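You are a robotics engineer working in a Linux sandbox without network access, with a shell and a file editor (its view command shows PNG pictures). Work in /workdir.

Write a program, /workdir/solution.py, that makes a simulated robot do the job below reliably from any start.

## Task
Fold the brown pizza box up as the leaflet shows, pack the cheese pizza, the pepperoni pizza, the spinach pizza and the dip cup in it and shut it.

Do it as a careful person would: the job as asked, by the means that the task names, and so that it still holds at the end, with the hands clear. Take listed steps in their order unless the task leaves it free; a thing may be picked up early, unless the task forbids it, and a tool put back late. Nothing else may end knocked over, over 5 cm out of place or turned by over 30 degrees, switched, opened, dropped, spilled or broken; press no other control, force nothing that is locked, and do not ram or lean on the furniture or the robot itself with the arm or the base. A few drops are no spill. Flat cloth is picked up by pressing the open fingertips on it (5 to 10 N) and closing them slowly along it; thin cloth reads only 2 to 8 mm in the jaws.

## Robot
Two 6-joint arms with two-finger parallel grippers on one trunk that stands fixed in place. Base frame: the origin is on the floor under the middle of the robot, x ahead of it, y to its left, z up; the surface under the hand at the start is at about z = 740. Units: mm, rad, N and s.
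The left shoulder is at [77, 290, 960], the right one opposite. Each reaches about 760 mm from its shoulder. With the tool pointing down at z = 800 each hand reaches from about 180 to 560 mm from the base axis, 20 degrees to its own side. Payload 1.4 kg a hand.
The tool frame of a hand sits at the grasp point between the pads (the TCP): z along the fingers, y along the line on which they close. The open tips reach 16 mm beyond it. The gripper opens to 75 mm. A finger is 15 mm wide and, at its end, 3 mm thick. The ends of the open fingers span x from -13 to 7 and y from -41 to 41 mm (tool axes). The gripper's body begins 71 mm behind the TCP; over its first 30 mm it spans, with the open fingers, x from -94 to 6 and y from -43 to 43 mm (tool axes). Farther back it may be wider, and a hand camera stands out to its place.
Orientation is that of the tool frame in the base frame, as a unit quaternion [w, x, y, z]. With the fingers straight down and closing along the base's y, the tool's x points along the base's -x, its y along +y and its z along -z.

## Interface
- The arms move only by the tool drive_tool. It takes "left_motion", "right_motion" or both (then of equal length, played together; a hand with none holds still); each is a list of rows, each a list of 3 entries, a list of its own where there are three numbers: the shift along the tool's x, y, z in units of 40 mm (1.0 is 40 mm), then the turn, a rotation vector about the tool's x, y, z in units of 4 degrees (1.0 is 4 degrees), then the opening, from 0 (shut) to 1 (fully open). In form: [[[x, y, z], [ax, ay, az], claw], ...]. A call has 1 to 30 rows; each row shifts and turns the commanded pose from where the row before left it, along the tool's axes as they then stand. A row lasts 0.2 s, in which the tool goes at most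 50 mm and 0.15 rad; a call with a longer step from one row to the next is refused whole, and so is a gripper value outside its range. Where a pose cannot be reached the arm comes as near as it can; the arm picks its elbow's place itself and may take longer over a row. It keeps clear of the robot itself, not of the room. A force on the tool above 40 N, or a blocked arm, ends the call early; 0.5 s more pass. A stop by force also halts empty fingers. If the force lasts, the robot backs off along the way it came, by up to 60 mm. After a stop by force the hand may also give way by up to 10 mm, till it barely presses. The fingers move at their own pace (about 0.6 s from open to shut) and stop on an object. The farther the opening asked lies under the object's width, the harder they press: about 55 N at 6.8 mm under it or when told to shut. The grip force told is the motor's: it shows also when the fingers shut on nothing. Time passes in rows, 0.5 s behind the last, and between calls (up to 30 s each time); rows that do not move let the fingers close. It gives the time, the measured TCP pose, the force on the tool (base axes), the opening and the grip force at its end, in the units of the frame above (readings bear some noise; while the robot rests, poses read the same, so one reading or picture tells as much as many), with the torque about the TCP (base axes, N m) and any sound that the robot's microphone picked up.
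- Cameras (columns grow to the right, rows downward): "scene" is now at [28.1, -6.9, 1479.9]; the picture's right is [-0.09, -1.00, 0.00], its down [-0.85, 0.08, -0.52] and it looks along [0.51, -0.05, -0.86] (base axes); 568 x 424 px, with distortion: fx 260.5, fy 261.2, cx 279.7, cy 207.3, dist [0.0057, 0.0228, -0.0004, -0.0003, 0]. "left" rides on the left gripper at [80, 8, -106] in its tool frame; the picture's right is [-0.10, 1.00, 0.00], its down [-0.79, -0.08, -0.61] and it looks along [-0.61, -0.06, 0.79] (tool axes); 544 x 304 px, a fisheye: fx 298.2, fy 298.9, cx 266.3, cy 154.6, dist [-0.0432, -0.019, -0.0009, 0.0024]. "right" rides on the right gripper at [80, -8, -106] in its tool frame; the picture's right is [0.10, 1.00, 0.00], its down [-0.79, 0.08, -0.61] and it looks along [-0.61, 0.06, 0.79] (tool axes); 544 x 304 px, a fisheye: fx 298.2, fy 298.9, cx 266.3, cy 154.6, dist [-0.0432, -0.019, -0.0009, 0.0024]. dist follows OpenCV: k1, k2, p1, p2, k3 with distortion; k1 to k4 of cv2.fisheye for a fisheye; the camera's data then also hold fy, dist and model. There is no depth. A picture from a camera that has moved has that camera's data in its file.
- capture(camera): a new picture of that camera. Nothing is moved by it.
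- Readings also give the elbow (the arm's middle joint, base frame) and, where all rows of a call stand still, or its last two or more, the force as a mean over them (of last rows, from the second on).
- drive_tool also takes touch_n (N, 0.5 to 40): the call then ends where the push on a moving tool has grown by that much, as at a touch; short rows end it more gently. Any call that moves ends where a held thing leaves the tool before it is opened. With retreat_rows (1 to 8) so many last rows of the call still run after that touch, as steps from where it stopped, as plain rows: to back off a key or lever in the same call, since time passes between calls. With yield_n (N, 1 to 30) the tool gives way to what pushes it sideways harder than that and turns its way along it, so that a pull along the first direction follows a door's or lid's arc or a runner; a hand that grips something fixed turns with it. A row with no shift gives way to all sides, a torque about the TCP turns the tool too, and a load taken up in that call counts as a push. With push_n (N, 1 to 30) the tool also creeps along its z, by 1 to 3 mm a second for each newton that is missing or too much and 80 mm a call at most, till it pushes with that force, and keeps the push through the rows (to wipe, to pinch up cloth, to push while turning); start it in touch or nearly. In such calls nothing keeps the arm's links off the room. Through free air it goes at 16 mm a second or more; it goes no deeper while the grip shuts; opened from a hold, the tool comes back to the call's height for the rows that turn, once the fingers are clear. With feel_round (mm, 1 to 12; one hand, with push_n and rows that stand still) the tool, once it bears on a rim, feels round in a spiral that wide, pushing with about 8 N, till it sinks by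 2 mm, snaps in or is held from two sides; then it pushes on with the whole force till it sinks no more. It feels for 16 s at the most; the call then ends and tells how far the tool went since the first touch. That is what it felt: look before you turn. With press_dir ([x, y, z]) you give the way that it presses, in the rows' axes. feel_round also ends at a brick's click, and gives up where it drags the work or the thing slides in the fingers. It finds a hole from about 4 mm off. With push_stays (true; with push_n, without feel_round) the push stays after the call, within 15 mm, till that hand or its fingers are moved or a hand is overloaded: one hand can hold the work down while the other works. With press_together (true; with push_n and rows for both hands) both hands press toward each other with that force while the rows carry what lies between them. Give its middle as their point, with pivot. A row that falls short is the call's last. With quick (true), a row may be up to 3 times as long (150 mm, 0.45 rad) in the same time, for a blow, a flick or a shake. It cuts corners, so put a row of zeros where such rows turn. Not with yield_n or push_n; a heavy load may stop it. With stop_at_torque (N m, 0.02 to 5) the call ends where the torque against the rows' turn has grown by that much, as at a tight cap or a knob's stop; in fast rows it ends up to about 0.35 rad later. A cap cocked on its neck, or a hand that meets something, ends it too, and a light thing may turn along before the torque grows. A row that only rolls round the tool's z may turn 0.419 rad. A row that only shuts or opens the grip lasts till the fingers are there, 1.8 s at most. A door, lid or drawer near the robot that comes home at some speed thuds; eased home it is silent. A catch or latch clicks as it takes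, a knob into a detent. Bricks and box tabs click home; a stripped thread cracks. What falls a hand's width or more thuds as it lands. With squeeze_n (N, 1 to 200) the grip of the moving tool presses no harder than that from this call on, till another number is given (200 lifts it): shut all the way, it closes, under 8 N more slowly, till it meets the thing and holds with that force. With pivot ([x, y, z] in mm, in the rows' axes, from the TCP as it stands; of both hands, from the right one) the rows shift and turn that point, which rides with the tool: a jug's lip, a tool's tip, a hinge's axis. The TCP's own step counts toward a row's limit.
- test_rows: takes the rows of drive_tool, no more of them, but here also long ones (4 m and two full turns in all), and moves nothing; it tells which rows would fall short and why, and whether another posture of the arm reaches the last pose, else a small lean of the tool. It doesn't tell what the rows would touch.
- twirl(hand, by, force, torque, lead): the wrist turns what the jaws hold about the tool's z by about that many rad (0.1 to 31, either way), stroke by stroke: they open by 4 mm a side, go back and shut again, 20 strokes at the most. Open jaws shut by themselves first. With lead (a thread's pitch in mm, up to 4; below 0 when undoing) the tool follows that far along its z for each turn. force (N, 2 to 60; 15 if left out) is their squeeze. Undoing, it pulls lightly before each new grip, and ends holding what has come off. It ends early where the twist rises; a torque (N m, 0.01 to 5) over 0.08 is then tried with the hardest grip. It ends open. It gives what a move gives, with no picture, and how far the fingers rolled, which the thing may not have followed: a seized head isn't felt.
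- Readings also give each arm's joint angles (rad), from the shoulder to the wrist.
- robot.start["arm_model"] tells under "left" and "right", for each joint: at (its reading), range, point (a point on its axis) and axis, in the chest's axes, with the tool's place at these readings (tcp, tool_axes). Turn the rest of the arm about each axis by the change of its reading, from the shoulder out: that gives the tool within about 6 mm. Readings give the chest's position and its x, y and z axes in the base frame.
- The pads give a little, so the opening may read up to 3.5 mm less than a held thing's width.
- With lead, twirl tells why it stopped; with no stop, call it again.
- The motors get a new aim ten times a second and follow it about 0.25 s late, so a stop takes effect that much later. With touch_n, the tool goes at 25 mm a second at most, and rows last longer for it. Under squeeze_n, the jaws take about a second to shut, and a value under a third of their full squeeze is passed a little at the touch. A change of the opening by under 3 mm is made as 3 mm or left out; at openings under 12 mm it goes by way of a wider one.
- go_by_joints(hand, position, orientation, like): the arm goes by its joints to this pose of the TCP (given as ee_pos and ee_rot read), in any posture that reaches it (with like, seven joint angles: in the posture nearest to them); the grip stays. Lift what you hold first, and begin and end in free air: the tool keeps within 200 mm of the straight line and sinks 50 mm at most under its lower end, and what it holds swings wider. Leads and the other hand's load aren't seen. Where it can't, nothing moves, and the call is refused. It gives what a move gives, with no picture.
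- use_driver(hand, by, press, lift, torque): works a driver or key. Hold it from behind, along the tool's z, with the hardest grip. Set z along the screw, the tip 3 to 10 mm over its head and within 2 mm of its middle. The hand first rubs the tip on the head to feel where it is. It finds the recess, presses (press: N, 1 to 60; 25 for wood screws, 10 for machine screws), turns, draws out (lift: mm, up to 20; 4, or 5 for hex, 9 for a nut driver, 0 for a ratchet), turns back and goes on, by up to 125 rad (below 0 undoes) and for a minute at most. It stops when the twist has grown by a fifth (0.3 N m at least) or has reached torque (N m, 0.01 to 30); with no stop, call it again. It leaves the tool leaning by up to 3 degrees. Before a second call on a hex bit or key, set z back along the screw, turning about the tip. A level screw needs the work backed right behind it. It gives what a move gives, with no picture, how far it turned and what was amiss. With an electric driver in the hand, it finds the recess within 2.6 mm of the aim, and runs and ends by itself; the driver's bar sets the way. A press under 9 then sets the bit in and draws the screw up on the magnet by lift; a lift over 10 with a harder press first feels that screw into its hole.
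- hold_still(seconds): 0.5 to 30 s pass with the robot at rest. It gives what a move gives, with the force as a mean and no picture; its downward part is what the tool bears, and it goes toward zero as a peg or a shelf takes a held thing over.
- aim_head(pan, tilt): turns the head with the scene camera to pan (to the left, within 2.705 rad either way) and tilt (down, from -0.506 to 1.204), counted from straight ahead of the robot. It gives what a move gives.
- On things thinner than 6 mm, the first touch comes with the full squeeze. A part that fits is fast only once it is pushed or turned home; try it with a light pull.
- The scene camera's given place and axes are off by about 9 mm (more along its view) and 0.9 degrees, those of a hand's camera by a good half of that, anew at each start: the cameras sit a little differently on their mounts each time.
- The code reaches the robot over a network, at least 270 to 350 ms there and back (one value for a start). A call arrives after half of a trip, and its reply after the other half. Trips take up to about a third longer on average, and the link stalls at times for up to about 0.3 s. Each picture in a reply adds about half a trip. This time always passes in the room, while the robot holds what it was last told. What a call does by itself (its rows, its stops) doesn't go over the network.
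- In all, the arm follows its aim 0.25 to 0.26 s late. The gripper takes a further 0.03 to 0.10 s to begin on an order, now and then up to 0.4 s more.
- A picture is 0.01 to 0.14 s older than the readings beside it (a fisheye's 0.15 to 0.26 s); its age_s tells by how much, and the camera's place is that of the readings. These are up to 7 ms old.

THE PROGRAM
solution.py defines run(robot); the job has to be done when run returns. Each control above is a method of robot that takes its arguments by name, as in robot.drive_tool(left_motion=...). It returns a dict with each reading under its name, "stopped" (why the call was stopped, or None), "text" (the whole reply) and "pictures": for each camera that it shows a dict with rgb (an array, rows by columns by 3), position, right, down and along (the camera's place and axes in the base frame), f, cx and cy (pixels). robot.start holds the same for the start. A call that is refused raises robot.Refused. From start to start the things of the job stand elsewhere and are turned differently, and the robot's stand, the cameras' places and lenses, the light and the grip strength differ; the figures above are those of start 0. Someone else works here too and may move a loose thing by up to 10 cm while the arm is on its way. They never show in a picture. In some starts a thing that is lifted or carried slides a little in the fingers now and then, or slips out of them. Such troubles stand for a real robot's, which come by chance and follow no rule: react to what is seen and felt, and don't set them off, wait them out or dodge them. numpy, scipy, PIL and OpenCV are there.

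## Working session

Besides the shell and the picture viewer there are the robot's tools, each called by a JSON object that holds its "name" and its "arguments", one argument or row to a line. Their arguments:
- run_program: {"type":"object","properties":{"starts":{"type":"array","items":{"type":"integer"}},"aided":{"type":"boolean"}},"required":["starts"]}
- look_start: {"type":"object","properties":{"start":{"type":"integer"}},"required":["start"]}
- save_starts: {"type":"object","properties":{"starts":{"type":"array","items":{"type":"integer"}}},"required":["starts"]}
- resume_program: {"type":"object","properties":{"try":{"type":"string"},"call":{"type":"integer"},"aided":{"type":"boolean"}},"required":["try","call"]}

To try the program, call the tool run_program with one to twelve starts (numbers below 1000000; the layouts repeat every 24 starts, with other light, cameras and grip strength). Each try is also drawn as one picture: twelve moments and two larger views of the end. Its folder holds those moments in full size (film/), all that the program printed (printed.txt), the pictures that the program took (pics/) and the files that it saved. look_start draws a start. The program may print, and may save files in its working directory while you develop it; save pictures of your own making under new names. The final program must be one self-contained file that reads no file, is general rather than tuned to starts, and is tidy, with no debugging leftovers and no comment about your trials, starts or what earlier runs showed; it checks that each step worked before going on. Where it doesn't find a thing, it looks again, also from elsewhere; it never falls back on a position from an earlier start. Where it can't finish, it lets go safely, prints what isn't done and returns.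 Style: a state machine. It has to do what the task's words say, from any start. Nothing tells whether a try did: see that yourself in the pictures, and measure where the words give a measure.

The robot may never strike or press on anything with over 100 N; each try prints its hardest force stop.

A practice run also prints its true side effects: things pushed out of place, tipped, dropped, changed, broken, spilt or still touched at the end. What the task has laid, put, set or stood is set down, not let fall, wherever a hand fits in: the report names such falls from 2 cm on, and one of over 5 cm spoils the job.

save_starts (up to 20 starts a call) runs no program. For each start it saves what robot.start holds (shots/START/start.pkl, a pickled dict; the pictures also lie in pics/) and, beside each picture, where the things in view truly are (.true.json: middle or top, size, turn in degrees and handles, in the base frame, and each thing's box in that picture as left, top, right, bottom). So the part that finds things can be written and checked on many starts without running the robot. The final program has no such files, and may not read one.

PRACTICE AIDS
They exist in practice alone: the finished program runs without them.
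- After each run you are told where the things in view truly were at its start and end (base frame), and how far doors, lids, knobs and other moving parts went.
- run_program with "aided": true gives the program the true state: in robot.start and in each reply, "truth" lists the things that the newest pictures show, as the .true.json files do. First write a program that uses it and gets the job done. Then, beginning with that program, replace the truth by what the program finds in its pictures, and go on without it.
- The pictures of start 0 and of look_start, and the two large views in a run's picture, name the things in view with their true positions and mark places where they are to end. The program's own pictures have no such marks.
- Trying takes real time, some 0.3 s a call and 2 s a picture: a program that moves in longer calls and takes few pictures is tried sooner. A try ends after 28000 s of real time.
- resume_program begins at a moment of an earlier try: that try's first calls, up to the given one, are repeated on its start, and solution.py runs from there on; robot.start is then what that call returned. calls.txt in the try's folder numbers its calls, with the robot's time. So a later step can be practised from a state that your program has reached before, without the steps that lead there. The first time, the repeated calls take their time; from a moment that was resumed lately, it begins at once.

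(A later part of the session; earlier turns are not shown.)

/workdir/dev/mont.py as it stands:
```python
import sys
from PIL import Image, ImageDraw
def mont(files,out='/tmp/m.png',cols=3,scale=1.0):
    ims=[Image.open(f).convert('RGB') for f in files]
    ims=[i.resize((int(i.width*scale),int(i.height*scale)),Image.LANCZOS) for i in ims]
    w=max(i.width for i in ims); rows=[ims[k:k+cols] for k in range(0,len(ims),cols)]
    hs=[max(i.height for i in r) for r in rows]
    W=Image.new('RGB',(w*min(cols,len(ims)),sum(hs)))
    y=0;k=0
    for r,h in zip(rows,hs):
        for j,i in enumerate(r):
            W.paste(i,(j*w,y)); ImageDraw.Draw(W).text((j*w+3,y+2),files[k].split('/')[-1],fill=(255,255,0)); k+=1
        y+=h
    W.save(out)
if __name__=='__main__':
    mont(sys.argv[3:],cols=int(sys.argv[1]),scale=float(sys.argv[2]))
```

{"name": "resume_program", "arguments": {
  "try": "066_start4",
  "call": 562,
  "aided": true
}}

```text
start 4: the program ran to its end; ended at 1563 s after 34 calls; force stops 0; side effects: none; picture: runs/067_start4/film.png
truly, at the start (base frame, mm): brown pizza box middle [466.0, -72.0, 741.0], turned 5.0 degrees; cheese pizza middle [469.0, 381.0, 760.0], turned -53.0 degrees; brown pizza box inside top [466.0, -70.0, 743.0], turned 5.0 degrees; pepperoni pizza middle [594.0, -483.0, 760.0], turned 113.0 degrees; spinach pizza middle [548.0, 441.0, 760.0], turned 27.0 degrees; dip cup middle [498.0, -454.0, 762.0], turned 73.0 degrees; brown pizza box left front ear middle [362.0, -204.0, 741.0], turned to -0.0 degrees (shut 90.0, open 0.0); brown pizza box left side middle [351.0, -82.0, 741.0], turned to 0.0 degrees (shut 90.0, open 0.0); brown pizza box front wall middle [477.0, -192.0, 741.0], turned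 to -0.0 degrees (shut 90.0, open 0.0); brown pizza box wall top middle [479.0, -219.0, 741.0], turned to -0.0 degrees (shut 90.0, open 0.0); brown pizza box inner wall middle [482.0, -246.0, 741.0], turned to 0.0 degrees (shut 90.0, open 0.0); brown pizza box left back ear middle [340.0, 37.0, 741.0], turned to 0.0 degrees (shut 90.0, open 0.0); brown pizza box right front ear middle [592.0, -183.0, 741.0], turned to -0.0 degrees (shut 90.0, open 0.0); brown pizza box back wall middle [454.0, 49.0, 741.0], turned to -0.0 degrees (shut 90.0, open 0.0); brown pizza box right side middle [581.0, -61.0, 741.0], turned to 0.0 degrees (shut 90.0, open 0.0); brown pizza box lid flap middle [433.0, 274.0, 741.0], turned to 0.0 degrees (shut 90.0, open 0.0)
truly, at the end (base frame, mm): brown pizza box middle [402.0, -81.0, 741.0], turned 1.0 degrees; cheese pizza middle [469.0, 381.0, 760.0], turned -53.0 degrees; brown pizza box inside top [402.0, -80.0, 743.0], turned 1.0 degrees; pepperoni pizza middle [594.0, -483.0, 760.0], turned 113.0 degrees; spinach pizza middle [548.0, 441.0, 760.0], turned 27.0 degrees; dip cup middle [498.0, -454.0, 762.0], turned 73.0 degrees; serving board middle [508.0, 411.0, 746.0], turned -53.0 degrees; serving board middle [546.0, -468.0, 746.0], turned 73.0 degrees; brown pizza box wall top middle [403.0, -175.0, 790.0], turned to 86.1 degrees (shut 90.0, open 0.0); brown pizza box front wall middle [403.0, -178.0, 766.0], turned to 89.4 degrees (shut 90.0, open 0.0); brown pizza box inner wall middle [403.0, -171.0, 766.0], turned to 93.1 degrees (shut 90.0, open 0.0)
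truly, parts that move: brown pizza box left front ear turns from 90 (shut) to 0 (open) degrees: -0 at the start, -0 to -0 on the way, -0 at the end; brown pizza box left side turns from 90 (shut) to 0 (open) degrees: 0 at the start, 0 to 89.4 on the way, 89.4 at the end; brown pizza box front wall turns from 90 (shut) to 0 (open) degrees: -0 at the start, -0 to 89.5 on the way, 89.4 at the end; brown pizza box wall top turns from 90 (shut) to 0 (open) degrees: -0 at the start, -0 to 86.1 on the way, 86.1 at the end; brown pizza box inner wall turns from 90 (shut) to 0 (open) degrees: 0 at the start, 0 to 97 on the way, 93.1 at the end; brown pizza box left back ear turns from 90 (shut) to 0 (open) degrees: 0 at the start, 0 to 90.1 on the way, 89.3 at the end; brown pizza box right front ear turns from 90 (shut) to 0 (open) degrees: -0 at the start, -0 to 89.6 on the way, 89.6 at the end; brown pizza box back wall turns from 90 (shut) to 0 (open) degrees: -0 at the start, -0.1 to 90.5 on the way, 84.2 at the end
#568 slope 155.7420926333912
#570 beside TRUE [401. -87.   0.] 0 {'flap': 62, 'wall top': 82, 'front wall': 90, 'inner wall': 97, 'near wing': 102, 'near back ear': 90, 'back wall': 90, 'lid': 66, 'far back ear': 90, 'far wing': 103}
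#572 tuck TRUE [400. -85.   0.] 0 {'flap': 65, 'far front ear': 90, 'lid': 70}
#574 tuck TRUE [400. -84.   0.] 0 {'back wall': 86, 'lid': 78}
#576 tuck TRUE [401. -83.   0.] 0 {'flap': 62, 'lid': 85}
#578 tuck TRUE [401. -83.   0.] 0 {'flap': 47, 'lid': 88}
#580 free TRUE [401. -83.   0.] 0 {'flap': 51}
#583 press TRUE [401. -82.   0.] 0 {'flap': -27, 'wall top': 85, 'inner wall': 94, 'lid': 93}
#587 let go TRUE [402. -80.   0.] 0 {'flap': -6, 'lid': 85}
#590 rest TRUE [402. -80.   0.] 0 {'near side': 89, 'far side': 90}
#594 rest TRUE [402. -80.   0.] 0 {'flap': -4, 'back wall': 84, 'lid': 69}
#596 end TRUE [402. -81.   1.] 0 {}
#596 == next None t=1562.8
```

```bash
cd /workdir; grep -E '#(56[7-9]|57)' runs/067_start4/detail.txt | cut -c1-190; python3 dev/mont.py 3 .9 $(ls runs/067_start4/pics/*right.png | head -6)
```

```text
#568 shut l aim [ 0.  46.  70.9] off [-2.2 -3.6  3.9] f [ 0.  -1.4 -3.6] load [ 1.5 -1.5 -5.6] F [-1.6  1.6  2.5] w 66.1 
#568 shut r aim [   0. -101.   36.] off [-4.3  0.5 -1.2] f [-0.   1.4  0. ] load [-0.4 -0.1  1.8] F [ 0.6 -2.3 -1.3] w 68.0 
#569 shut r aim [  0.  -97.5 128.3] off [-3.3 -0.6 -2.9] f [0. 0. 0.] load [-0.1  0.7  0.3] F [ 4.3 -3.  -1.1] w 68.0 
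#571 shut r aim [  0.  -84.7 102.6] off [-4.8  0.5 -0.5] f [-0.   3.3 -2.1] load [ 0.4  1.9 -0.5] F [-0.3 -1.7  3.4] w 68.0 
#571 shut l aim [ 0.  46.  70.9] off [-2.3 -2.1  1.5] f [ 0.  -3.3 -3.6] load [ 0.8 -1.7 -2.3] F [-2.1  2.1  0.6] w 66.1 
#573 shut r aim [  0.  -78.1  93.1] off [-4.6  3.4  3.6] f [-0.   9.2 -0.5] load [ 0.8  6.  -0.1] F [-0.7 -5.2  3.1] w 68.0 
#573 shut l aim [ 0.  45.6 70. ] off [-2.5 -1.4  1.1] f [ 0.  -9.2 -3.6] load [ 0.3 -5.4  1.5] F [-3.9  8.2  0.5] w 66.5 
#575 shut r aim [  0.  -83.9  68.4] off [-4.1  4.6  4.4] f [0.  9.  0.2] load [0.1 3.2 2. ] F [-1.2 -4.7  3.7] w 68.0 
#575 shut l aim [ 0.  43.2 62.7] off [-2.4 -2.   2.1] f [-0.  -9.  -3.9] load [ 0.9 -7.7 -2.7] F [-4.  10.6  2.3] w 66.5 
#577 shut r aim [  0.  -86.1  55.8] off [-4.   5.5  7.4] f [-0.   8.1  0.1] load [ 0.3  5.5 -2.3] F [-2.4 -5.2  6.4] w 67.8 
#577 shut l aim [ 0.  42.4 58.9] off [-2.9 -3.1  2. ] f [ 0.  -8.1 -4. ] load [ 0.9 -5.6 -0.8] F [-3.2  9.   3. ] w 66.5 
#579 shut r aim [   0.  -111.1   59.8] off [-0.7  1.4  2.1] f [0. 0. 0.] load [-2.1  0.1 -1.2] F [-4.4  2.   1.6] w 68.0 
#579 shut l aim [ 0.  42.4 58.9] off [-3.2  2.5 -1.6] f [ 0.  0. -4.] load [ 0.8 -0.6 -3.1] F [-2.6  2.2  1.7] w 66.1 
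```

View /tmp/m.png

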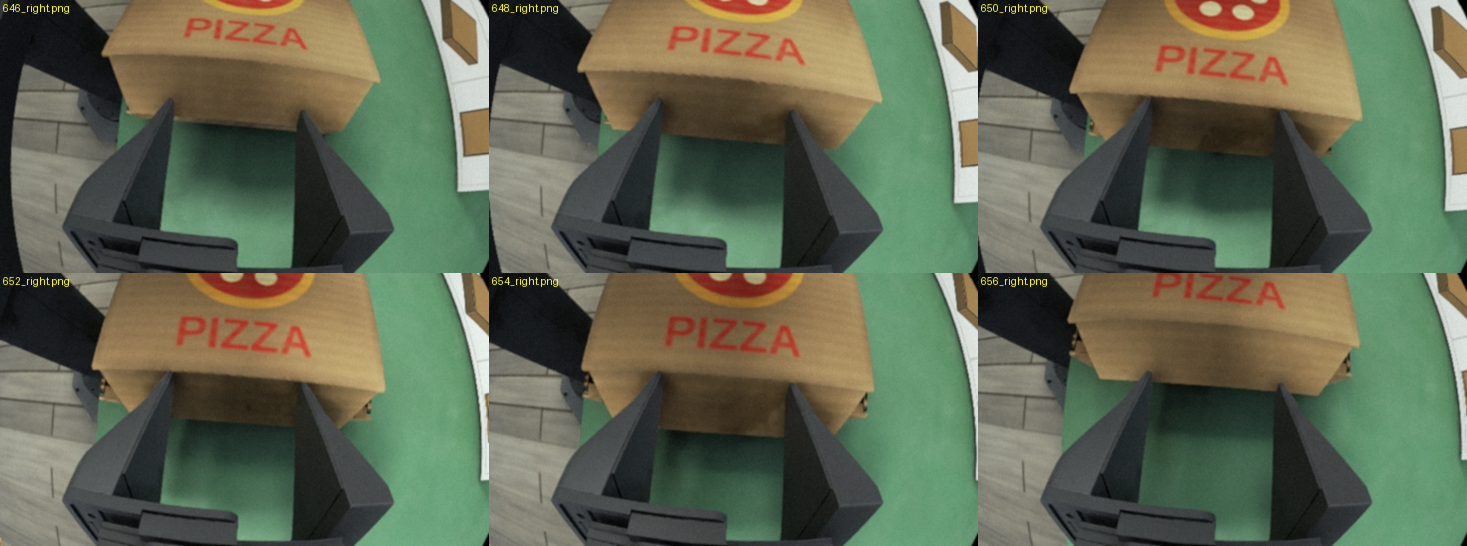

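```bash
cd /workdir; ls; wc -l src/*.py dev/*; cat dev/b.sh; cat dev/hook.py
```

```text
dev
pics
runs
shots
solution.py
src
start0
    60 src/a_geometry.py
   102 src/b_arm.py
   117 src/c_box.py
   194 src/d_vision.py
   301 src/e_rig.py
   391 src/f_hands.py
   204 src/g_job.py
   152 dev/D.npy
    12 dev/b.sh
    20 dev/base.py
   118 dev/bot.py
   134 dev/box.py
    33 dev/cam.py
    11 dev/crop.py
    25 dev/e1.py
    17 dev/e10.py
    18 dev/e11.py
    23 dev/e2.py
    24 dev/e3.py
    23 dev/e4.py
    22 dev/e5.py
    27 dev/e6.py
    21 dev/e7.py
    25 dev/e8.py
    28 dev/e9.py
    37 dev/fake.py
    44 dev/fitguard.py
    38 dev/fitpair.py
    12 dev/fitpair2.py
    25 dev/fitpair3.py
    25 dev/fitpair4.py
     8 dev/fitpair5.py
    76 dev/hook.py
    46 dev/kin.py
     4 dev/last.sh
    43 dev/lib0.py
     2 dev/mk.sh
     1 dev/model.py
    16 dev/mont.py
    22 dev/off.py
     3 dev/p.sh
  2504 total
#!/bin/bash
# b.sh [stop-before-state] [run-dir call [first-state]]
cd /workdir; cat src/[a-z]_*.py dev/hook.py > solution.py
python3 - "$@" >> solution.py <<'P'
import sys,base64,glob,os
print('MOST =',os.environ.get('MOST',99)); print('PEEK =',os.environ.get('PEEK',0))
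a=sys.argv[1:]+['']*4
print(f'LAST = {a[0]!r}; FIRST = {a[3]!r}')
if a[1]: print(f'RESUME = ({int(a[2])}, {base64.b64encode(open(glob.glob(f"/workdir/runs/{a[1]}*/ck{int(a[2]):04d}.pkl")[0],"rb").read())!r})')
else: print('RESUME = None')
P
python3 -c "compile(open('/workdir/solution.py').read(),'s','exec')"


# ---- development only
import pickle, base64, sys, traceback
np.set_printoptions(precision=1, suppress=True, linewidth=200)
TRUE = {}
def true_name(n, side):
    n = n[16:].replace('lid wing', 'wing').replace('lid flap', 'flap')
    for a, b in (('left ', 'near '), ('right ', 'far '))  if side > 0 else (('left ', 'far '), ('right ', 'near ')):
        if n.startswith(a): return b + n[len(a):]
    return n
class Spy:
    def __init__(s, robot, n): s.r = robot; s.start = robot.start; s.n = n; s.Refused = robot.Refused; s.last = robot.start; s.take(robot.start); s.log = open('detail.txt', 'a')
    def take(s, r):
        for t in r.get('truth', []): TRUE[t['name']] = dict(t, call=s.n)
    def __getattr__(s, name):
        def call(**kw):
            r = getattr(s.r, name)(**kw); s.n += 1; s.take(r); s.last = r; s.clock = r.get('clock', getattr(s, '_c', 0)); s._c = s.clock
            for l in r.get('text', '').split('\n'):
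                if 'leant' in l or l.startswith('heard'): print(f'#{s.n}', l)
            return r
        if name.startswith('_'): raise AttributeError(name)
        return call
def true_angles(job, fresh=True):
    return {true_name(n, job.rig.box.lid_side): t['now'] for n, t in TRUE.items() if 'now' in t and (not fresh or t['call'] == job.rig.robot.n)}
def true_pose(job):
    t = TRUE['brown pizza box']; return V(*t['centre'][:2], t['yaw'] if job.rig.box.lid_side > 0 else t['yaw'] % 360 - 180)
JOB = None
def say(*a): print(f'#{JOB.rig.robot.n}', *a)
def tell(hand, tag=''):
    b = JOB.rig.box; now = hand.now(hand.aim.tip)
    say(tag, hand.name[0], 'tip', (now.point - b.centre) @ b.axes, 'off', (now.point - hand.aim.point) @ b.axes, 'load', hand.load() @ b.axes, 'F', hand.force, 'w', hand.width)
def show(tag=''):
    if not TRUE: return
    new = {k: round(v) for k, v in true_angles(JOB).items() if abs(v - SHOWN.get(k, 0)) > 1.5}; SHOWN.update(new)
    say(tag, 'TRUE', true_pose(JOB), TRUE['brown pizza box']['tilt'], new)
SHOWN = {}
_view = Rig.view
def view_hook(self, hand=None):
    v = _view(self, hand)
    if JOB.rig.box is not None:
        pickle.dump(dict(p=v.p, R=v.R, depends=v.depends, noise=v.noise, doubt=self.doubt, box=self.box.__dict__, true=true_angles(JOB, False) if TRUE else None, fresh=true_angles(JOB) if TRUE else None,
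                         pose=true_pose(JOB) if TRUE else None, rgb=v.rgb, f=v.f, c=v.c, dist=v.dist, fisheye=v.fisheye), open(f'view{self.robot.n:04d}.pkl', 'wb'))
    return v
Rig.view = view_hook
_fit = Rig.fit
def fit_hook(self, view, *a, **k):
    ok = _fit(self, view, *a, **k); b = self.box
    say('fit', 'hand' if view.fisheye else 'scene', f'{view.share:.2f}', V(*b.centre[:2], b.yaw), 'err', V(*b.centre[:2], b.yaw) - true_pose(JOB) if 'brown pizza box' in TRUE else '')
    return ok
Rig.fit = fit_hook
_follow = Rig.follow
def follow_hook(self, plans, *a, **k):
    try: _follow(self, plans, *a, **k)
    finally:
        who = sys._getframe(1); who = who.f_back if who.f_code.co_name in ('move', 'work') else who
        for hand in plans:
            b = self.box; now = hand.now(hand.aim.tip)
            print(f'#{self.robot.n}', who.f_code.co_name, hand.name[0], 'aim', (hand.aim.point - b.centre) @ b.axes, 'off', (now.point - hand.aim.point) @ b.axes, 'f', hand.aim.force @ b.axes, 'load', hand.load() @ b.axes, 'F', hand.force @ b.axes, 'w', hand.width, self.robot.last.get('heard', ''), *[l for l in self.robot.last['text'].split('\n') if 'leant' in l], file=self.robot.log, flush=True)
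Rig.follow = follow_hook
class Pk(pickle.Pickler):
    def persistent_id(s, o): return 'robot' if isinstance(o, Spy) else ('cls', o.__name__) if isinstance(o, type) and globals().get(o.__name__) is o and o.__name__ != 'Rotation' else None
def run(robot):
    global JOB
    import io
    if RESUME:
        class Un(pickle.Unpickler):
            def persistent_load(s, k): return spy if k == 'robot' else globals()[k[1]]
        spy = Spy(robot, RESUME[0]); JOB, state, old = Un(io.BytesIO(base64.b64decode(RESUME[1]))).load(); TRUE.update({k: v for k, v in old.items() if k not in TRUE}); state = FIRST or state; JOB.rig.__dict__.setdefault('clicks', 0)
    else:
        spy = Spy(robot, 0); JOB = Job(spy); state = 'survey'
    count = 0
    while state and state != LAST and (count := count + 1) <= MOST:
        try: state = JOB.step(state)
        except Exception: traceback.print_exc(limit=-3, file=sys.stdout); return
        Pk(open(f'ck{spy.n:04d}.pkl', 'wb')).dump((JOB, state, TRUE)); say(f'== next {state} t={spy.clock}')
```

```bash
cd /workdir; cat src/a_geometry.py src/b_arm.py src/c_box.py
```

```text
"""Folds the brown pizza box up, packs three pizzas and the dip cup in it and shuts it. Units: mm, N, degrees unless named rad."""
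import itertools
import re
from dataclasses import dataclass, field, replace

import cv2
import numpy as np
from scipy.spatial.distance import cdist
from scipy.spatial.transform import Rotation

X, Y, Z = np.eye(3)
HANDS = ('left', 'right')
TABLE = 740.


class Trouble(Exception):
    """A step did not go as it should."""


def V(*values):
    return np.array(values, float)


def norm(v):
    return np.linalg.norm(v, axis=-1)


def unit(v):
    v = np.asarray(v, float)
    return v / (norm(v)[..., None] + 1e-12)


def spin(axis, rad):
    """Rotation matrices about one axis, for an angle or an array of angles."""
    k = np.cross(np.eye(3), unit(axis))
    rad = np.asarray(rad, float)[..., None, None]
    return np.eye(3) + np.sin(rad) * k + (1 - np.cos(rad)) * (k @ k)


def rot(axis, degrees):
    return spin(axis, np.radians(degrees))


def rotvec(R):
    return Rotation.from_matrix(R).as_rotvec()


def rotmat(w):
    return Rotation.from_rotvec(w).as_matrix()


def apply(R, v):
    return (R @ np.asarray(v, float)[..., None])[..., 0]


def frame(z, x):
    """Axes with z as given and x as near to the given x as can be."""
    z = unit(z)
    x = unit(x - z * np.dot(x, z))
    return np.c_[x, np.cross(z, x), z]


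# ---------------------------------------------------------------- the arms' geometry

WRIST = V(-44, 0, -166)                          # where the last two joint axes meet, in tool axes
TIPS = V(2, 0, 16)                               # the end of the shut fingers
STIFFNESS = V(290, 400, 260, 20, 18, 8)          # of the joints, N m / rad
LOWEST = np.radians([-150, -88, 22, -88, -88, -118])
HIGHEST = np.radians([150, 118, 175, 88, 88, 118])


class Arm:
    """Closed-form kinematics of one arm. Joints: swing, shoulder, elbow, wrist pitch, wrist tilt, roll (rad); all take arrays."""
    UPPER, FORE, DROP, BEND = 264., 252.2, 74., np.radians(13.77)

    def __init__(self, side):
        self.side = side
        self.base = V(60, 300 * side, 960)

    def links(self, q):
        """Axes of the upper arm, forearm, wrist link and tool, and the places of shoulder, elbow, wrist pitch, wrist and TCP."""
        q = np.moveaxis(np.asarray(q, float), -1, 0)
        swing = spin(Z, q[0])
        upper, fore, drop = (swing @ spin(Y, a) for a in (q[1], q[1] + q[2] - self.BEND, q[1] + q[2] + q[3]))
        tool = drop @ spin(X, q[4]) @ spin(Z, q[5])
        shoulder = self.base + 20 * swing[..., 0]
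        elbow = shoulder + self.UPPER * upper[..., 2]
        pitch = elbow + self.FORE * fore[..., 2]
        wrist = pitch + self.DROP * drop[..., 2]
        return (upper, fore, drop, tool), (shoulder, elbow, pitch, wrist, wrist - tool @ WRIST)

    def pose(self, q):
        axes, places = self.links(q)
        return places[4], axes[3]

    def joints(self, p, R):
        """Joint angles for a pose of the TCP; NaN where it is too far."""
        w = p + R @ WRIST - self.base
        swing = np.arctan2(w[..., 1], w[..., 0])
        M = spin(Z, -swing) @ R
        pitch = np.arctan2(M[..., 0, 2], M[..., 2, 2]) % (2 * np.pi)
        out, up = np.hypot(w[..., 0], w[..., 1]) - 20 - self.DROP * np.sin(pitch), w[..., 2] - self.DROP * np.cos(pitch)
        c = (out ** 2 + up ** 2 - self.UPPER ** 2 - self.FORE ** 2) / (2 * self.UPPER * self.FORE)
        bend = np.arccos(np.where(abs(c) <= 1, c, np.nan))
        shoulder = np.arctan2(out, up) - np.arctan2(self.FORE * np.sin(bend), self.UPPER + self.FORE * np.cos(bend))
        elbow = bend + self.BEND
        return np.stack([swing, shoulder, elbow, pitch - shoulder - elbow, -np.arcsin(np.clip(M[..., 1, 2], -1, 1)),
                         np.arctan2(M[..., 1, 0], M[..., 1, 1])], -1)

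    def jacobian(self, q, point):
        """How a point of the tool moves (mm) and how the tool turns (rad) for each rad of each joint."""
        (upper, _, drop, tool), (shoulder, elbow, pitch, wrist, _) = self.links(q)
        axes = np.array([Z, upper[:, 1], upper[:, 1], upper[:, 1], drop[:, 0], tool[:, 2]])
        return np.r_[np.cross(axes, point - np.array([self.base, shoulder, elbow, pitch, wrist, wrist])).T, axes.T]

    def balls(self, q, grip, table):
        """Centres and radii of the balls in a table like GUARD."""
        (_, fore, drop, tool), (_, _, pitch, wrist, tcp) = self.links(q)
        link = np.tile(table[:, 0].astype(int), 2)
        half = table[:, 1:4] + np.outer(table[:, 5] * grip, Y)
        axes, origins = np.stack([tool, drop, fore], -3), np.stack([tcp, wrist, pitch], -2)
        return origins[..., link, :] + apply(axes[..., link, :, :], np.r_[half, half * [1, -1, 1]]), np.tile(table[:, 4], 2)


# Pairs of balls, left and right of a link (0 tool, 1 wrist link, 2 forearm): link, x, y, z, radius, more y with open fingers.
# GUARD is what the robot keeps clear of itself, HULL what must not touch the room; HULL leaves out the fingers' ENDS.
GUARD = V([0, -16, 3, 5, 6, 37], [0, -9, 21, -21, 4, 37], [0, 1, 28, -61, 4, 37], [0, -87, 22, -58, 11, 36], [0, -94, 19, -83, 6, 5],
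          [0, -20, 41, -96, 4, 0], [0, -46, 0, -156, 31, 2], [0, 89, 0, -131, 8, 0], [0, 86, 7, -108, 5, 0], [0, 28, 10, -117, 2, 0],
          [1, -74, 7, 7, 25, 0], [1, -12, 5, -34, 35, 0], [1, 16, 18, -4, 12, 0], [1, -71, 4, -21, 28, 0],
          [2, 1, 6, 4, 43, 0], [2, 21, 17, -4, 26, 0], [2, 12, 6, -46, 23, 0], [2, -18, 0, -41, 40, 0], [2, -28, 0, -104, 34, 0],
          [2, -33, 7, -150, 33, 0], [2, -47, 36, -210, 53, 0], [2, -3, 30, -252, 49, 0])
HULL = V([0, -20, 4, -12, 3, 37], [0, -27, 5, -22, 5, 37], [0, -36, 6, -32, 5, 37], [0, -45, 8, -42, 5, 37], [0, -56, 9, -49, 6, 37],
         [0, -67, 10, -55, 6, 35], [0, -78, 11, -61, 6, 32], [0, -88, 12, -66, 7, 28], [0, 0, 4, -12, 6, 37], [0, -1, 7, -24, 6, 37],
         [0, 0, 12, -37, 6, 37], [0, 0, 18, -50, 7, 37], [0, -2, 26, -65, 8, 20], [0, -16, 9, -30, 6, 37], [0, -22, 15, -48, 7, 37],
         [0, -40, 18, -60, 7, 37], [0, -85, 35, -82, 10, 0], [0, -64, 35, -82, 10, 0], [0, -44, 35, -82, 10, 0], [0, -23, 35, -82, 10, 0],
         [0, -3, 35, -82, 10, 0], [0, -85, 12, -82, 10, 0], [0, -3, 12, -82, 10, 0], [0, -44, 10, -120, 28, 0], [0, 80, 12, -108, 24, 0],
         [0, 40, 10, -108, 14, 0], *GUARD[10:19])
ENDS = V([0, 0, 2, 11, 6, 37], [0, -10, 2, 4, 6, 37])


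def gap(a, b):
    """The least gap between the balls a (with any leading axes) and all of the balls b."""
    distances = cdist(a[0].reshape(-1, 3), b[0].reshape(-1, 3)) - np.broadcast_to(b[1], b[0].shape[:-1]).ravel()
    return (distances.min(1).reshape(a[0].shape[:-1]) - a[1]).min(-1)


def body_gap(balls):
    """The least gap to the plate that carries the arms and to their mounts."""
    (x, y, z), radii = np.moveaxis(balls[0], -1, 0), balls[1]
    plate = np.hypot(np.maximum(x - 164, 0), np.maximum(abs(z - 831) - 37, 0))
    mounts = np.hypot(np.maximum(np.hypot(x - 60, abs(y) - 300) - 69, 0), np.maximum(abs(z - 930) - 60, 0))
    return (np.minimum(plate, mounts) - radii).min(-1)


def plumb(way, tool_way=X, tip=TIPS):
    """Tool axes that put this point of the tool straight below the wrist, with that axis of the tool toward that way."""
    return frame(-Z, way) @ frame(tip - WRIST, tool_way).T


def slack(q):
    """Degrees left to the nearest joint limit; very negative out of reach."""
    return np.nan_to_num(np.degrees(np.minimum(q - LOWEST, HIGHEST - q).min(-1)), nan=-999)


# ---------------------------------------------------------------- the box

CARD = 3.


def mirrored(half):
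    return half + [(-x, y) for x, y in half[::-1]]


def blank():
    """The panels: parent, a point of the crease, the way out from it, outline. Flat, from the base's middle, y toward the lid."""
    panels = {'base': (None, (0, 0), (0, 1), mirrored([(91.5, -96.6), (91.5, 96.6)])),
              'front wall': ('base', (0, -96.6), (0, -1), mirrored([(93, -144.5), (93, -96.6)])),
              'wall top': ('front wall', (0, -144.5), (0, -1), mirrored([(89, -151.5), (89, -144.5)])),
              'inner wall': ('wall top', (0, -151.5), (0, -1), mirrored([(86.4, -195.7), (89, -151.5)])),
              'back wall': ('base', (0, 96.6), (0, 1), mirrored([(92, 96.6), (92, 144.4)])),
              'lid': ('back wall', (0, 144.4), (0, 1), mirrored([(87, 144.4), (87, 327.7)])),
              'flap': ('lid', (0, 327.7), (0, 1), mirrored([(82.5, 327.7), (70.7, 367)]))}
    for end, sign in (('near ', -1), ('far ', 1)):
        for name, parent, at, out, outline in (
                ('side', 'base', (91.5, 0), (1, 0), [(91.5, -93), (140, -93), (140, 93), (91.5, 93)]),
                ('front ear', end + 'side', (0, -93), (0, -1), [(94.5, -151.7), (128, -151.7), (138, -131), (138, -93), (94.5, -93)]),
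                ('back ear', end + 'side', (0, 93), (0, 1), [(94.5, 93), (138, 93), (138, 130), (128, 148), (94.5, 148)]),
                ('tab', 'inner wall', (0, -195.7), (0, -1), [(34, -198.7), (66, -198.7), (68, -195.7), (32, -195.7)]),
                ('wing', 'lid', (87, 0), (1, 0), [(87, 150), (97, 152), (108, 161), (119, 177), (127.7, 198), (127.7, 304.5), (87, 321.3)])):
            panels[end + name] = (parent, (sign * at[0], at[1]), (sign * out[0], out[1]), [(sign * x, y) for x, y in outline[::sign]])
    return {name: (parent, V(*at, 0), V(*out, 0), V(*outline)) for name, (parent, at, out, outline) in panels.items()}


PANELS = blank()
NAMES = list(PANELS)


def within(name, flat):
    """Which of the flat points lie on that panel."""
    corners = PANELS[name][3]
    sides = np.roll(corners, -1, 0) - corners
    return ((flat[:, None, 1] - corners[:, 1]) * sides[:, 0] - (flat[:, None, 0] - corners[:, 0]) * sides[:, 1] > 0).all(1)


def borders(pitch=4.):
    """Points along the panels' borders: panel, place, direction, outward normal, and whether it is a cut edge."""
    rows = []
    for i, name in enumerate(NAMES):
        corners = PANELS[name][3]
        for a, b in zip(corners, np.roll(corners, -1, 0)):
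            t, n = unit(b - a), int(norm(b - a) / pitch)
            rows += [(i, *(a + (b - a) * (k + .5) / n), 0, *t, 0, t[1], -t[0], 0) for k in range(n)]
    rows = np.array(rows)
    cut = ~np.any([within(name, rows[:, 1:4] + .3 * rows[:, 7:]) for name in NAMES], 0)
    return rows[:, 0].astype(int), rows[:, 1:4], rows[:, 4:7], rows[:, 7:], cut


class Box:
    """Where the box's base lies and how far each crease is folded. Its x points away from the robot, its y to the lid."""
    OWNER, POINT, ALONG, OUT, CUT = borders()

    def __init__(self, x, y, yaw, lid_side, angles=None):
        self.centre, self.yaw, self.lid_side = V(x, y, TABLE), yaw, lid_side
        self.angles = dict(angles or dict.fromkeys(NAMES, 0.))

    def moved(self, x, y, yaw):
        return Box(x, y, yaw, self.lid_side, self.angles)

    def folded(self, angles):
        return Box(*self.centre[:2], self.yaw, self.lid_side, {**self.angles, **angles})

    @property
    def axes(self):
        return rot(Z, self.yaw) * [1, self.lid_side, 1]

    def at(self, x, y, z=0.):
        return self.centre + self.axes @ V(x, y, z)

    def frames(self):
        """For each panel the axes and origin that take it from the flat blank to its place."""
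        frames = {None: (self.axes, self.centre + Z * CARD / 2)}
        for name, (parent, at, out, _) in PANELS.items():
            (R, origin), fold = frames[parent], rot(np.cross(out, Z), self.angles[name])
            frames[name] = (R @ fold, origin + R @ (at - fold @ at))
        return [frames[name] for name in NAMES]

    def place(self, name, flat):
        """Where a point of a panel is; flat z counts from the card's middle toward the box's inside."""
        R, origin = self.frames()[NAMES.index(name)]
        return origin + R @ flat

    def ways(self, name):
        """A panel's way out from its crease, and its normal toward the box's inside."""
        R = self.frames()[NAMES.index(name)][0]
        return R @ PANELS[name][2], R[:, 2]

    def rim(self):
        """The border points in place, with their direction, outward normal and their panel's normal."""
        R, origin = (np.array(part)[self.OWNER] for part in zip(*self.frames()))
        return apply(R, self.POINT) + origin, apply(R, self.ALONG), apply(R, self.OUT), R[:, :, 2]

    def balls(self):
        """Small balls all over the panels that stand up."""
        points = [self.rim()[0][::2]]
        for (R, origin), (*_, corners) in zip(self.frames(), PANELS.values()):
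            grid = np.stack(np.meshgrid(*(np.arange(a + 12, b, 24) for a, b in zip(corners.min(0), corners.max(0)))), -1)
            points.append(origin + grid.reshape(-1, 2) @ R[:, :2].T)
        points = np.concatenate(points)
        return np.r_[[self.centre], points[points[:, 2] > TABLE + 5]], 2.

    def hits(self, eye, points):
        """For each point and panel, the share of the way from the eye to the point at which that ray meets the panel."""
        share = np.full((len(points), len(NAMES)), np.inf)
        for i, (R, origin) in enumerate(self.frames()):
            start, ray = (eye - origin) @ R, (points - eye) @ R
            k = -start[2] / np.where(abs(ray[:, 2]) < 1e-6, 1e-6, ray[:, 2])
            met = within(NAMES[i], start + ray * k[:, None]) & (k > 0)
            share[met, i] = k[met]
        return share
```

```bash
cd /workdir; cat src/e_rig.py
```

```text
# ---------------------------------------------------------------- the robot

@dataclass(frozen=True)
class Aim:
    """Where a point of the tool is truly to be, how the tool is to stand, its opening, the force that the point is to exert
    and the most that the jaws may press. A springy force is one that goes with the card's stiffness."""
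    point: np.ndarray
    R: np.ndarray
    grip: float = 0.
    tip: np.ndarray = field(default_factory=TIPS.copy)
    force: np.ndarray = field(default_factory=V(0, 0, 0).copy)
    squeeze: float = 25.
    springy: bool = False

    def but(self, **changes):
        return replace(self, **changes)

    def shifted(self, by, **changes):
        return replace(self, point=self.point + by, **changes)

    def by_tip(self, tip):
        """The same pose, told by another point of the tool."""
        return replace(self, point=self.point + self.R @ (tip - self.tip), tip=tip)

    def towards(self, other, share):
        mix = lambda a, b: a + (b - a) * share
        return Aim(mix(self.point, other.point), rotmat(rotvec(other.R @ self.R.T) * share) @ self.R, mix(self.grip, other.grip),
                   mix(self.tip, other.tip), mix(self.force, other.force), other.squeeze, other.springy)


class Hand:
    """One arm with what is known of its errors: joints (6, degrees), place (3) and the camera's turn on its mount (3)."""

    def __init__(self, name, start):
        self.name = name
        self.arm = Arm(1 if name == 'left' else -1)
        self.errors = np.zeros(12)
        self.read(start)
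        view, (p, R) = View(start['pictures'][name]), self.arm.pose(self.q)
        self.mount = R.T @ (view.p - p), R.T @ view.R
        self.shift = np.zeros(3)
        self.sent, self.aim = self.q, self.now(grip=1.)

    def read(self, reply):
        if self.name + '_ee_pos' in reply:
            R = Rotation.from_quat(np.roll(reply[self.name + '_ee_rot'], -1)).as_matrix()
            self.q = self.arm.joints(V(*reply[self.name + '_ee_pos']), R)
            self.force, self.width = V(*reply[self.name + '_force']), reply[self.name + '_width']

    def true_pose(self, q):
        p, R = self.arm.pose(q + np.radians(self.errors[:6]))
        return p + self.errors[6:9], R

    def now(self, tip=TIPS, grip=None):
        """Where the hand truly is."""
        p, R = self.true_pose(self.q)
        return Aim(p + R @ tip, R, self.aim.grip if grip is None else grip, tip)

    def joints(self, point, R, tip):
        """The readings at which the tool truly stands so."""
        return self.arm.joints(point - R @ tip - self.errors[6:9], R) - np.radians(self.errors[:6])

    def command(self, aim):
        """The joints to ask for: beyond the aim by as much as they give way under its force."""
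        q = self.joints(aim.point, aim.R, aim.tip)
        return q + aim.force @ self.arm.jacobian(q, aim.point)[:3] / 1000 / STIFFNESS

    def load(self):
        """The force that the steered point exerts, from how far the joints give way."""
        friction = V(.5, 1.5, 1.2, .14, .12, .07)
        levers = self.arm.jacobian(self.q, self.now(self.aim.tip).point)[:3].T / 1000
        return np.linalg.lstsq(levers / friction[:, None], STIFFNESS * (self.sent - self.q) / friction, rcond=None)[0]

    def balls(self, q, grip, table):
        """The balls of GUARD, where the robot takes them to be, or those of another table, where they truly are."""
        if table is GUARD:
            return self.arm.balls(q, grip, table)
        centres, radii = self.arm.balls(q + np.radians(self.errors[:6]), grip, table)
        return centres + self.errors[6:9], radii

    def sweep(self, aims):
        """What the robot keeps clear for this hand through these aims."""
        balls = [self.balls(q, aim.grip, GUARD) for aim in aims for q in (self.command(aim), self.joints(aim.point, aim.R, aim.tip))]
        return np.array([centres for centres, _ in balls]), balls[0][1]

    def place_camera(self, view):
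        """Sets a view of this hand where its camera truly is; gives how it depends on the errors."""
        q = self.arm.joints(*self.carrier(view))
        p, R = self.true_pose(q)
        R = R @ rotmat(np.radians(self.errors[9:]))
        view.p, view.R = p + R @ (self.mount[0] + self.shift), R @ self.mount[1]
        by_joints = self.arm.jacobian(q, view.p) * np.repeat([np.pi / 180, 1], 3)[:, None]
        return np.c_[by_joints, np.eye(6, 3), np.r_[np.radians(np.cross(R.T, view.p - p).T), R]]

    def carrier(self, view):
        """The pose that the tool read when a view was taken."""
        R = view.given[1] @ self.mount[1].T
        return view.given[0] - R @ self.mount[0], R

    def camera_shift(self, view):
        view.p, view.R = view.given
        shift = view.camera_shift(*self.carrier(view))
        self.place_camera(view)
        return shift


class Rig:
    """Moves the hands and takes pictures. Each picture of the box refines, in one Kalman filter, the errors of both arms (12 each),
    those of the scene camera (6) and the box's place (3)."""

    def __init__(self, robot):
        self.robot = robot
        self.hands = [Hand(name, robot.start) for name in HANDS]
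        self.scene_errors = np.zeros(6)
        self.doubt = np.diag(np.r_[np.tile([.7, 1, 1.2, 2.5, 2.5, 2.5, 7, 6, 4, .4, .4, .4], 2), 7, 7, 10, .6, .6, .6, 0, 0, 0] ** 2)
        self.box, self.clicks = None, 0
        self.table_edge, self.leaflet_edge = 200., 600.

    def other(self, hand):
        return self.hands[1 - self.hands.index(hand)]

    def note(self, reply):
        for hand in self.hands:
            hand.read(reply)
        self.clicks += str(reply.get('heard')).count('click')
        return reply

    # Motion

    def play(self, paths, still=0, carries=False, **options):
        """Plays equally long lists of (joints, opening), one for each hand that moves. The robot stops where card that lay
        between the fingers leaves them; that matters only to a hand that carries."""
        if min(slack(q) for path in paths.values() for q, _ in path) < -21:
            raise Trouble('a pose is out of reach')
        rows, steps = {hand: [] for hand in paths}, []
        for index, step in enumerate(zip(*(path + path[-1:] * still for path in paths.values()))):
            ends = [hand.arm.pose(np.array([hand.sent, q])) for hand, (q, _) in zip(paths, step)]
            n = int(max(max(norm(p[1] - p[0]) / 45, norm(rotvec(R[0].T @ R[1])) / .14) for p, R in ends)) + 1
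            steps += [index] * n
            for hand, (q, grip) in zip(paths, step):
                p, R = hand.arm.pose(np.linspace(hand.sent, q, n + 1))
                rows[hand] += [[(R[k].T @ (p[k + 1] - p[k]) / 40).round(9).tolist(), (np.degrees(rotvec(R[k].T @ R[k + 1])) / 4).round(9).tolist(),
                                float(np.clip(grip, 0, 1))] for k in range(n)]
                hand.sent = q
        for first in range(0, len(steps), 30):
            reply = self.note(self.robot.drive_tool(**{hand.name + '_motion': part[first:first + 30] for hand, part in rows.items()}, **options))
            if reply['stopped'] or 'short' in reply['text']:
                for hand in paths:
                    hand.sent, hand.aim = hand.q, hand.now(grip=hand.width / 75)
                row = re.search(r'row (\d+).*held thing', reply['stopped'] or '')
                if carries or not row:
                    raise Trouble(f'a move ended early: {reply["stopped"] or reply["text"]}')
                say('goes on after', reply['stopped'])
                rest = {hand: path[min(steps[first + int(row[1]) - 1], len(path) - 1):] for hand, path in paths.items()}
                return self.play(rest, still, **options)

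    def follow(self, plans, speed=20., still=1, **options):
        """Takes each hand along straight lines through its aims; speed is in mm a row."""
        paths, last = {hand: [] for hand in plans}, {hand: hand.aim.by_tip(aims[0].tip) for hand, aims in plans.items()}
        for step in zip(*plans.values()):
            n = int(max(max(norm(b.point - a.point) / speed, norm(rotvec(a.R.T @ b.R)) / .12, norm(b.force - a.force) / 4)
                        for a, b in zip(last.values(), step)) - 1e-6) + 1
            for hand, goal in zip(plans, step):
                aims = [last[hand].towards(goal, (k + 1) / n) for k in range(n)]
                paths[hand] += [(hand.command(aim), aim.grip) for aim in aims]
                last[hand] = goal
        self.play(paths, still, **options)
        for hand, aim in last.items():
            hand.aim = aim

    def move(self, hand, *aims, **options):
        self.follow({hand: aims}, **options)

    def wait(self, seconds):
        self.note(self.robot.hold_still(seconds=seconds))

    def clearance(self, hand, q, grip, panels=None):
        """The least gap of the hand, but for its fingertips, to the robot's body, the table, the leaflet and the panels' balls."""
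        centres, radii = hull = hand.balls(q, grip, HULL)
        x, height = centres[..., 0], centres[..., 2] - TABLE
        leaflet = np.maximum(self.leaflet_edge + .2 * height - x, height - 300)
        gaps = np.minimum(body_gap(hand.arm.balls(q, grip, GUARD[:19])) - 8, (np.minimum(height, leaflet) - radii).min(-1))
        if panels is not None:
            gaps = np.minimum(gaps, gap(hull, panels))
        return np.where(slack(q) > 1, gaps, -999)

    def rise(self, hand, aim, height):
        """Joints on the way from an aim up to that height of the fingertips, drawing in where reach ends."""
        climb = max(height - aim.by_tip(TIPS).point[2], 0)
        inward, way, drawn = unit((hand.arm.base - aim.point) * [1, 1, 0]), [], 0
        for up in np.linspace(0, climb, int(climb / 25) + 2):
            while slack(q := hand.joints(aim.point + up * Z + drawn * inward, aim.R, aim.tip)) < 1 and drawn < min(up, 120):
                drawn += 3
            way.append(q)
        return way

    def route(self, hand, goal):
        """The joints of a way through free air to the goal, the index at which the opening changes, and its least gap."""
        other, side, best = self.other(hand), hand.arm.side, (None, 0, -np.inf)
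        beside, panels = other.balls(other.sent, other.aim.grip, GUARD), self.box and self.box.balls()
        for height, swing in sorted(itertools.product((50, 80, 115, 160, 220, 290), (0, .15, .3, .5)), key=lambda way: way[0] + 400 * way[1]):
            up, down = self.rise(hand, hand.aim, TABLE + height), self.rise(hand, goal, TABLE + height)
            ends = [q + np.eye(6)[0] * side * np.clip(.8 - side * q[0], 0, swing) for q in (up[-1], down[-1])]
            across = np.r_[np.linspace(up[-1], ends[0], 5), np.linspace(*ends, 24)[1:-1], np.linspace(ends[1], down[-1], 5)]
            if not np.isfinite(across).all():
                continue
            tips = hand.balls(across, goal.grip, ENDS)
            least = min(self.clearance(hand, across, goal.grip, panels).min(), tips[0][..., 2].min() - TABLE - 30,
                        gap(tips, panels).min() - 4 if panels else np.inf,
                        gap(hand.balls(np.r_[across, down], goal.grip, GUARD), beside).min() - 14,
                        gap(hand.balls(np.array(up[1:]), hand.aim.grip, GUARD), beside).min() - 10)
            if least > best[2] + 1:
                best = np.r_[up, across[1:-1], down[::-1]], len(up), least
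            if least > 8:
                break
        return best

    def travel(self, hand, goal, **options):
        """Goes up, across and down to the goal, gently at both ends."""
        way, turn, least = self.route(hand, goal)
        if least < -3:
            raise Trouble(f'no free way for the {hand.name} hand')
        p, R = hand.arm.pose(way)
        lengths = np.maximum(norm(np.diff(p, axis=0)) / 40, norm(rotvec(R[1:] @ R[:-1].transpose(0, 2, 1))) / .13)
        marks = np.r_[0, np.cumsum(lengths + 1e-6)]
        n = int(marks[-1]) + 4
        steps = np.minimum(np.minimum(np.arange(1, n + 1) / 2, np.arange(n, 0, -1) / 4), 1)
        path = [(V(*(np.interp(at, marks, joint) for joint in way.T)), hand.aim.grip if at < marks[turn - 1] - 1e-3 else goal.grip)
                for at in np.cumsum(steps) / steps.sum() * marks[-1]]
        self.play({hand: path}, still=2, **options)
        hand.aim = goal

    def park(self, hand, afresh=False):
        """Takes a hand out to its side; afresh also makes the robot's command and this one agree again."""
        goal = Aim(V(300, 550 * hand.arm.side, 940), frame(-Z, -X), 1.)
        if norm(hand.aim.point - goal.point) > 25:
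            self.travel(hand, goal)
        if afresh:
            hand.sent = hand.command(goal)
            p, R = hand.arm.pose(hand.sent)
            self.note(self.robot.go_by_joints(hand=hand.name, position=p.tolist(), orientation=np.roll(Rotation.from_matrix(R).as_quat(), 1).tolist()))

    # Pictures

    def view(self, hand=None):
        """A new picture from a hand, or from the scene camera, with how its place depends on the filter's state."""
        name = hand.name if hand else 'scene'
        view = View(self.note(self.robot.capture(camera=name))['pictures'][name])
        view.depends = np.zeros((6, len(self.doubt)))
        if hand:
            first = 12 * self.hands.index(hand)
            view.given = view.p, view.R
            view.depends[:, first:first + 12] = hand.place_camera(view)
        else:
            view.p, view.R = view.p + self.scene_errors[:3], rotmat(np.radians(self.scene_errors[3:])) @ view.R
            view.depends[:, 24:30] = np.eye(6)
        view.noise = np.diag(np.repeat([1.2, .3] if hand else [3, .3], 3) ** 2)
        return view

    def unsettle(self, mm, degrees):
        """Notes that the box may have moved by about so much."""
        self.doubt[30:, 30:] += np.diag(V(mm, mm, degrees) ** 2)

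    def fit(self, view, free=(), skip=(), least=.6):
        """Refines the state, and the free creases, by a view of the box. Tells whether the box is there as thought."""
        H = view.depends.copy()
        H[:3, 30:] = -np.c_[X, Y, np.radians(np.cross(Z, view.p - self.box.centre))]
        H[5, 32] = -1
        expected, box, place = H @ self.doubt @ H.T + view.noise, self.box.folded({}), (view.p, view.R)
        far = 2.5 * view.f[0] * (np.sqrt(expected[0, 0] + expected[1, 1]) / (view.p[2] - TABLE) + np.radians(np.sqrt(expected[5, 5])) / 2)
        share, move, left = view.register(box, expected, free, skip, [r for r in (48, 32, 20, 12, 7, 4, 3) if r <= max(far, 7)])
        view.share = share
        if share < least:
            view.p, view.R = place
            return False
        self.box = box
        self.correct(H, expected, move, left)
        turn = rot(Z, self.box.yaw - box.yaw)
        view.p, view.R = self.box.centre + turn @ (view.p - box.centre), turn @ view.R
        return True

    def felt(self, hand, height):
        """Refines the state by a touch of the steered point at a known height."""
        point, H, first = hand.now(hand.aim.tip).point, np.zeros((1, len(self.doubt))), 12 * self.hands.index(hand)
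        H[0, first:first + 9] = *np.radians(hand.arm.jacobian(hand.q, point)[2]), *Z
        if abs(height - point[2]) < 6:
            self.correct(H, H @ self.doubt @ H.T + 1, V(height - point[2]), 0)

    def correct(self, H, expected, found, left):
        gain = self.doubt @ H.T @ np.linalg.inv(expected)
        change = gain @ found
        self.doubt = self.doubt - gain @ (expected - left) @ gain.T
        for hand, part in zip(self.hands, (change[:12], change[12:24])):
            q = hand.joints(hand.aim.point, hand.aim.R, hand.aim.tip)
            hand.errors = hand.errors + part
            p, R = hand.true_pose(q)
            hand.aim = hand.aim.but(point=p + R @ hand.aim.tip, R=R)
        self.scene_errors = self.scene_errors + change[24:30]
        self.box = self.box.moved(*(self.box.centre[:2] + change[30:32]), self.box.yaw + change[32])
```

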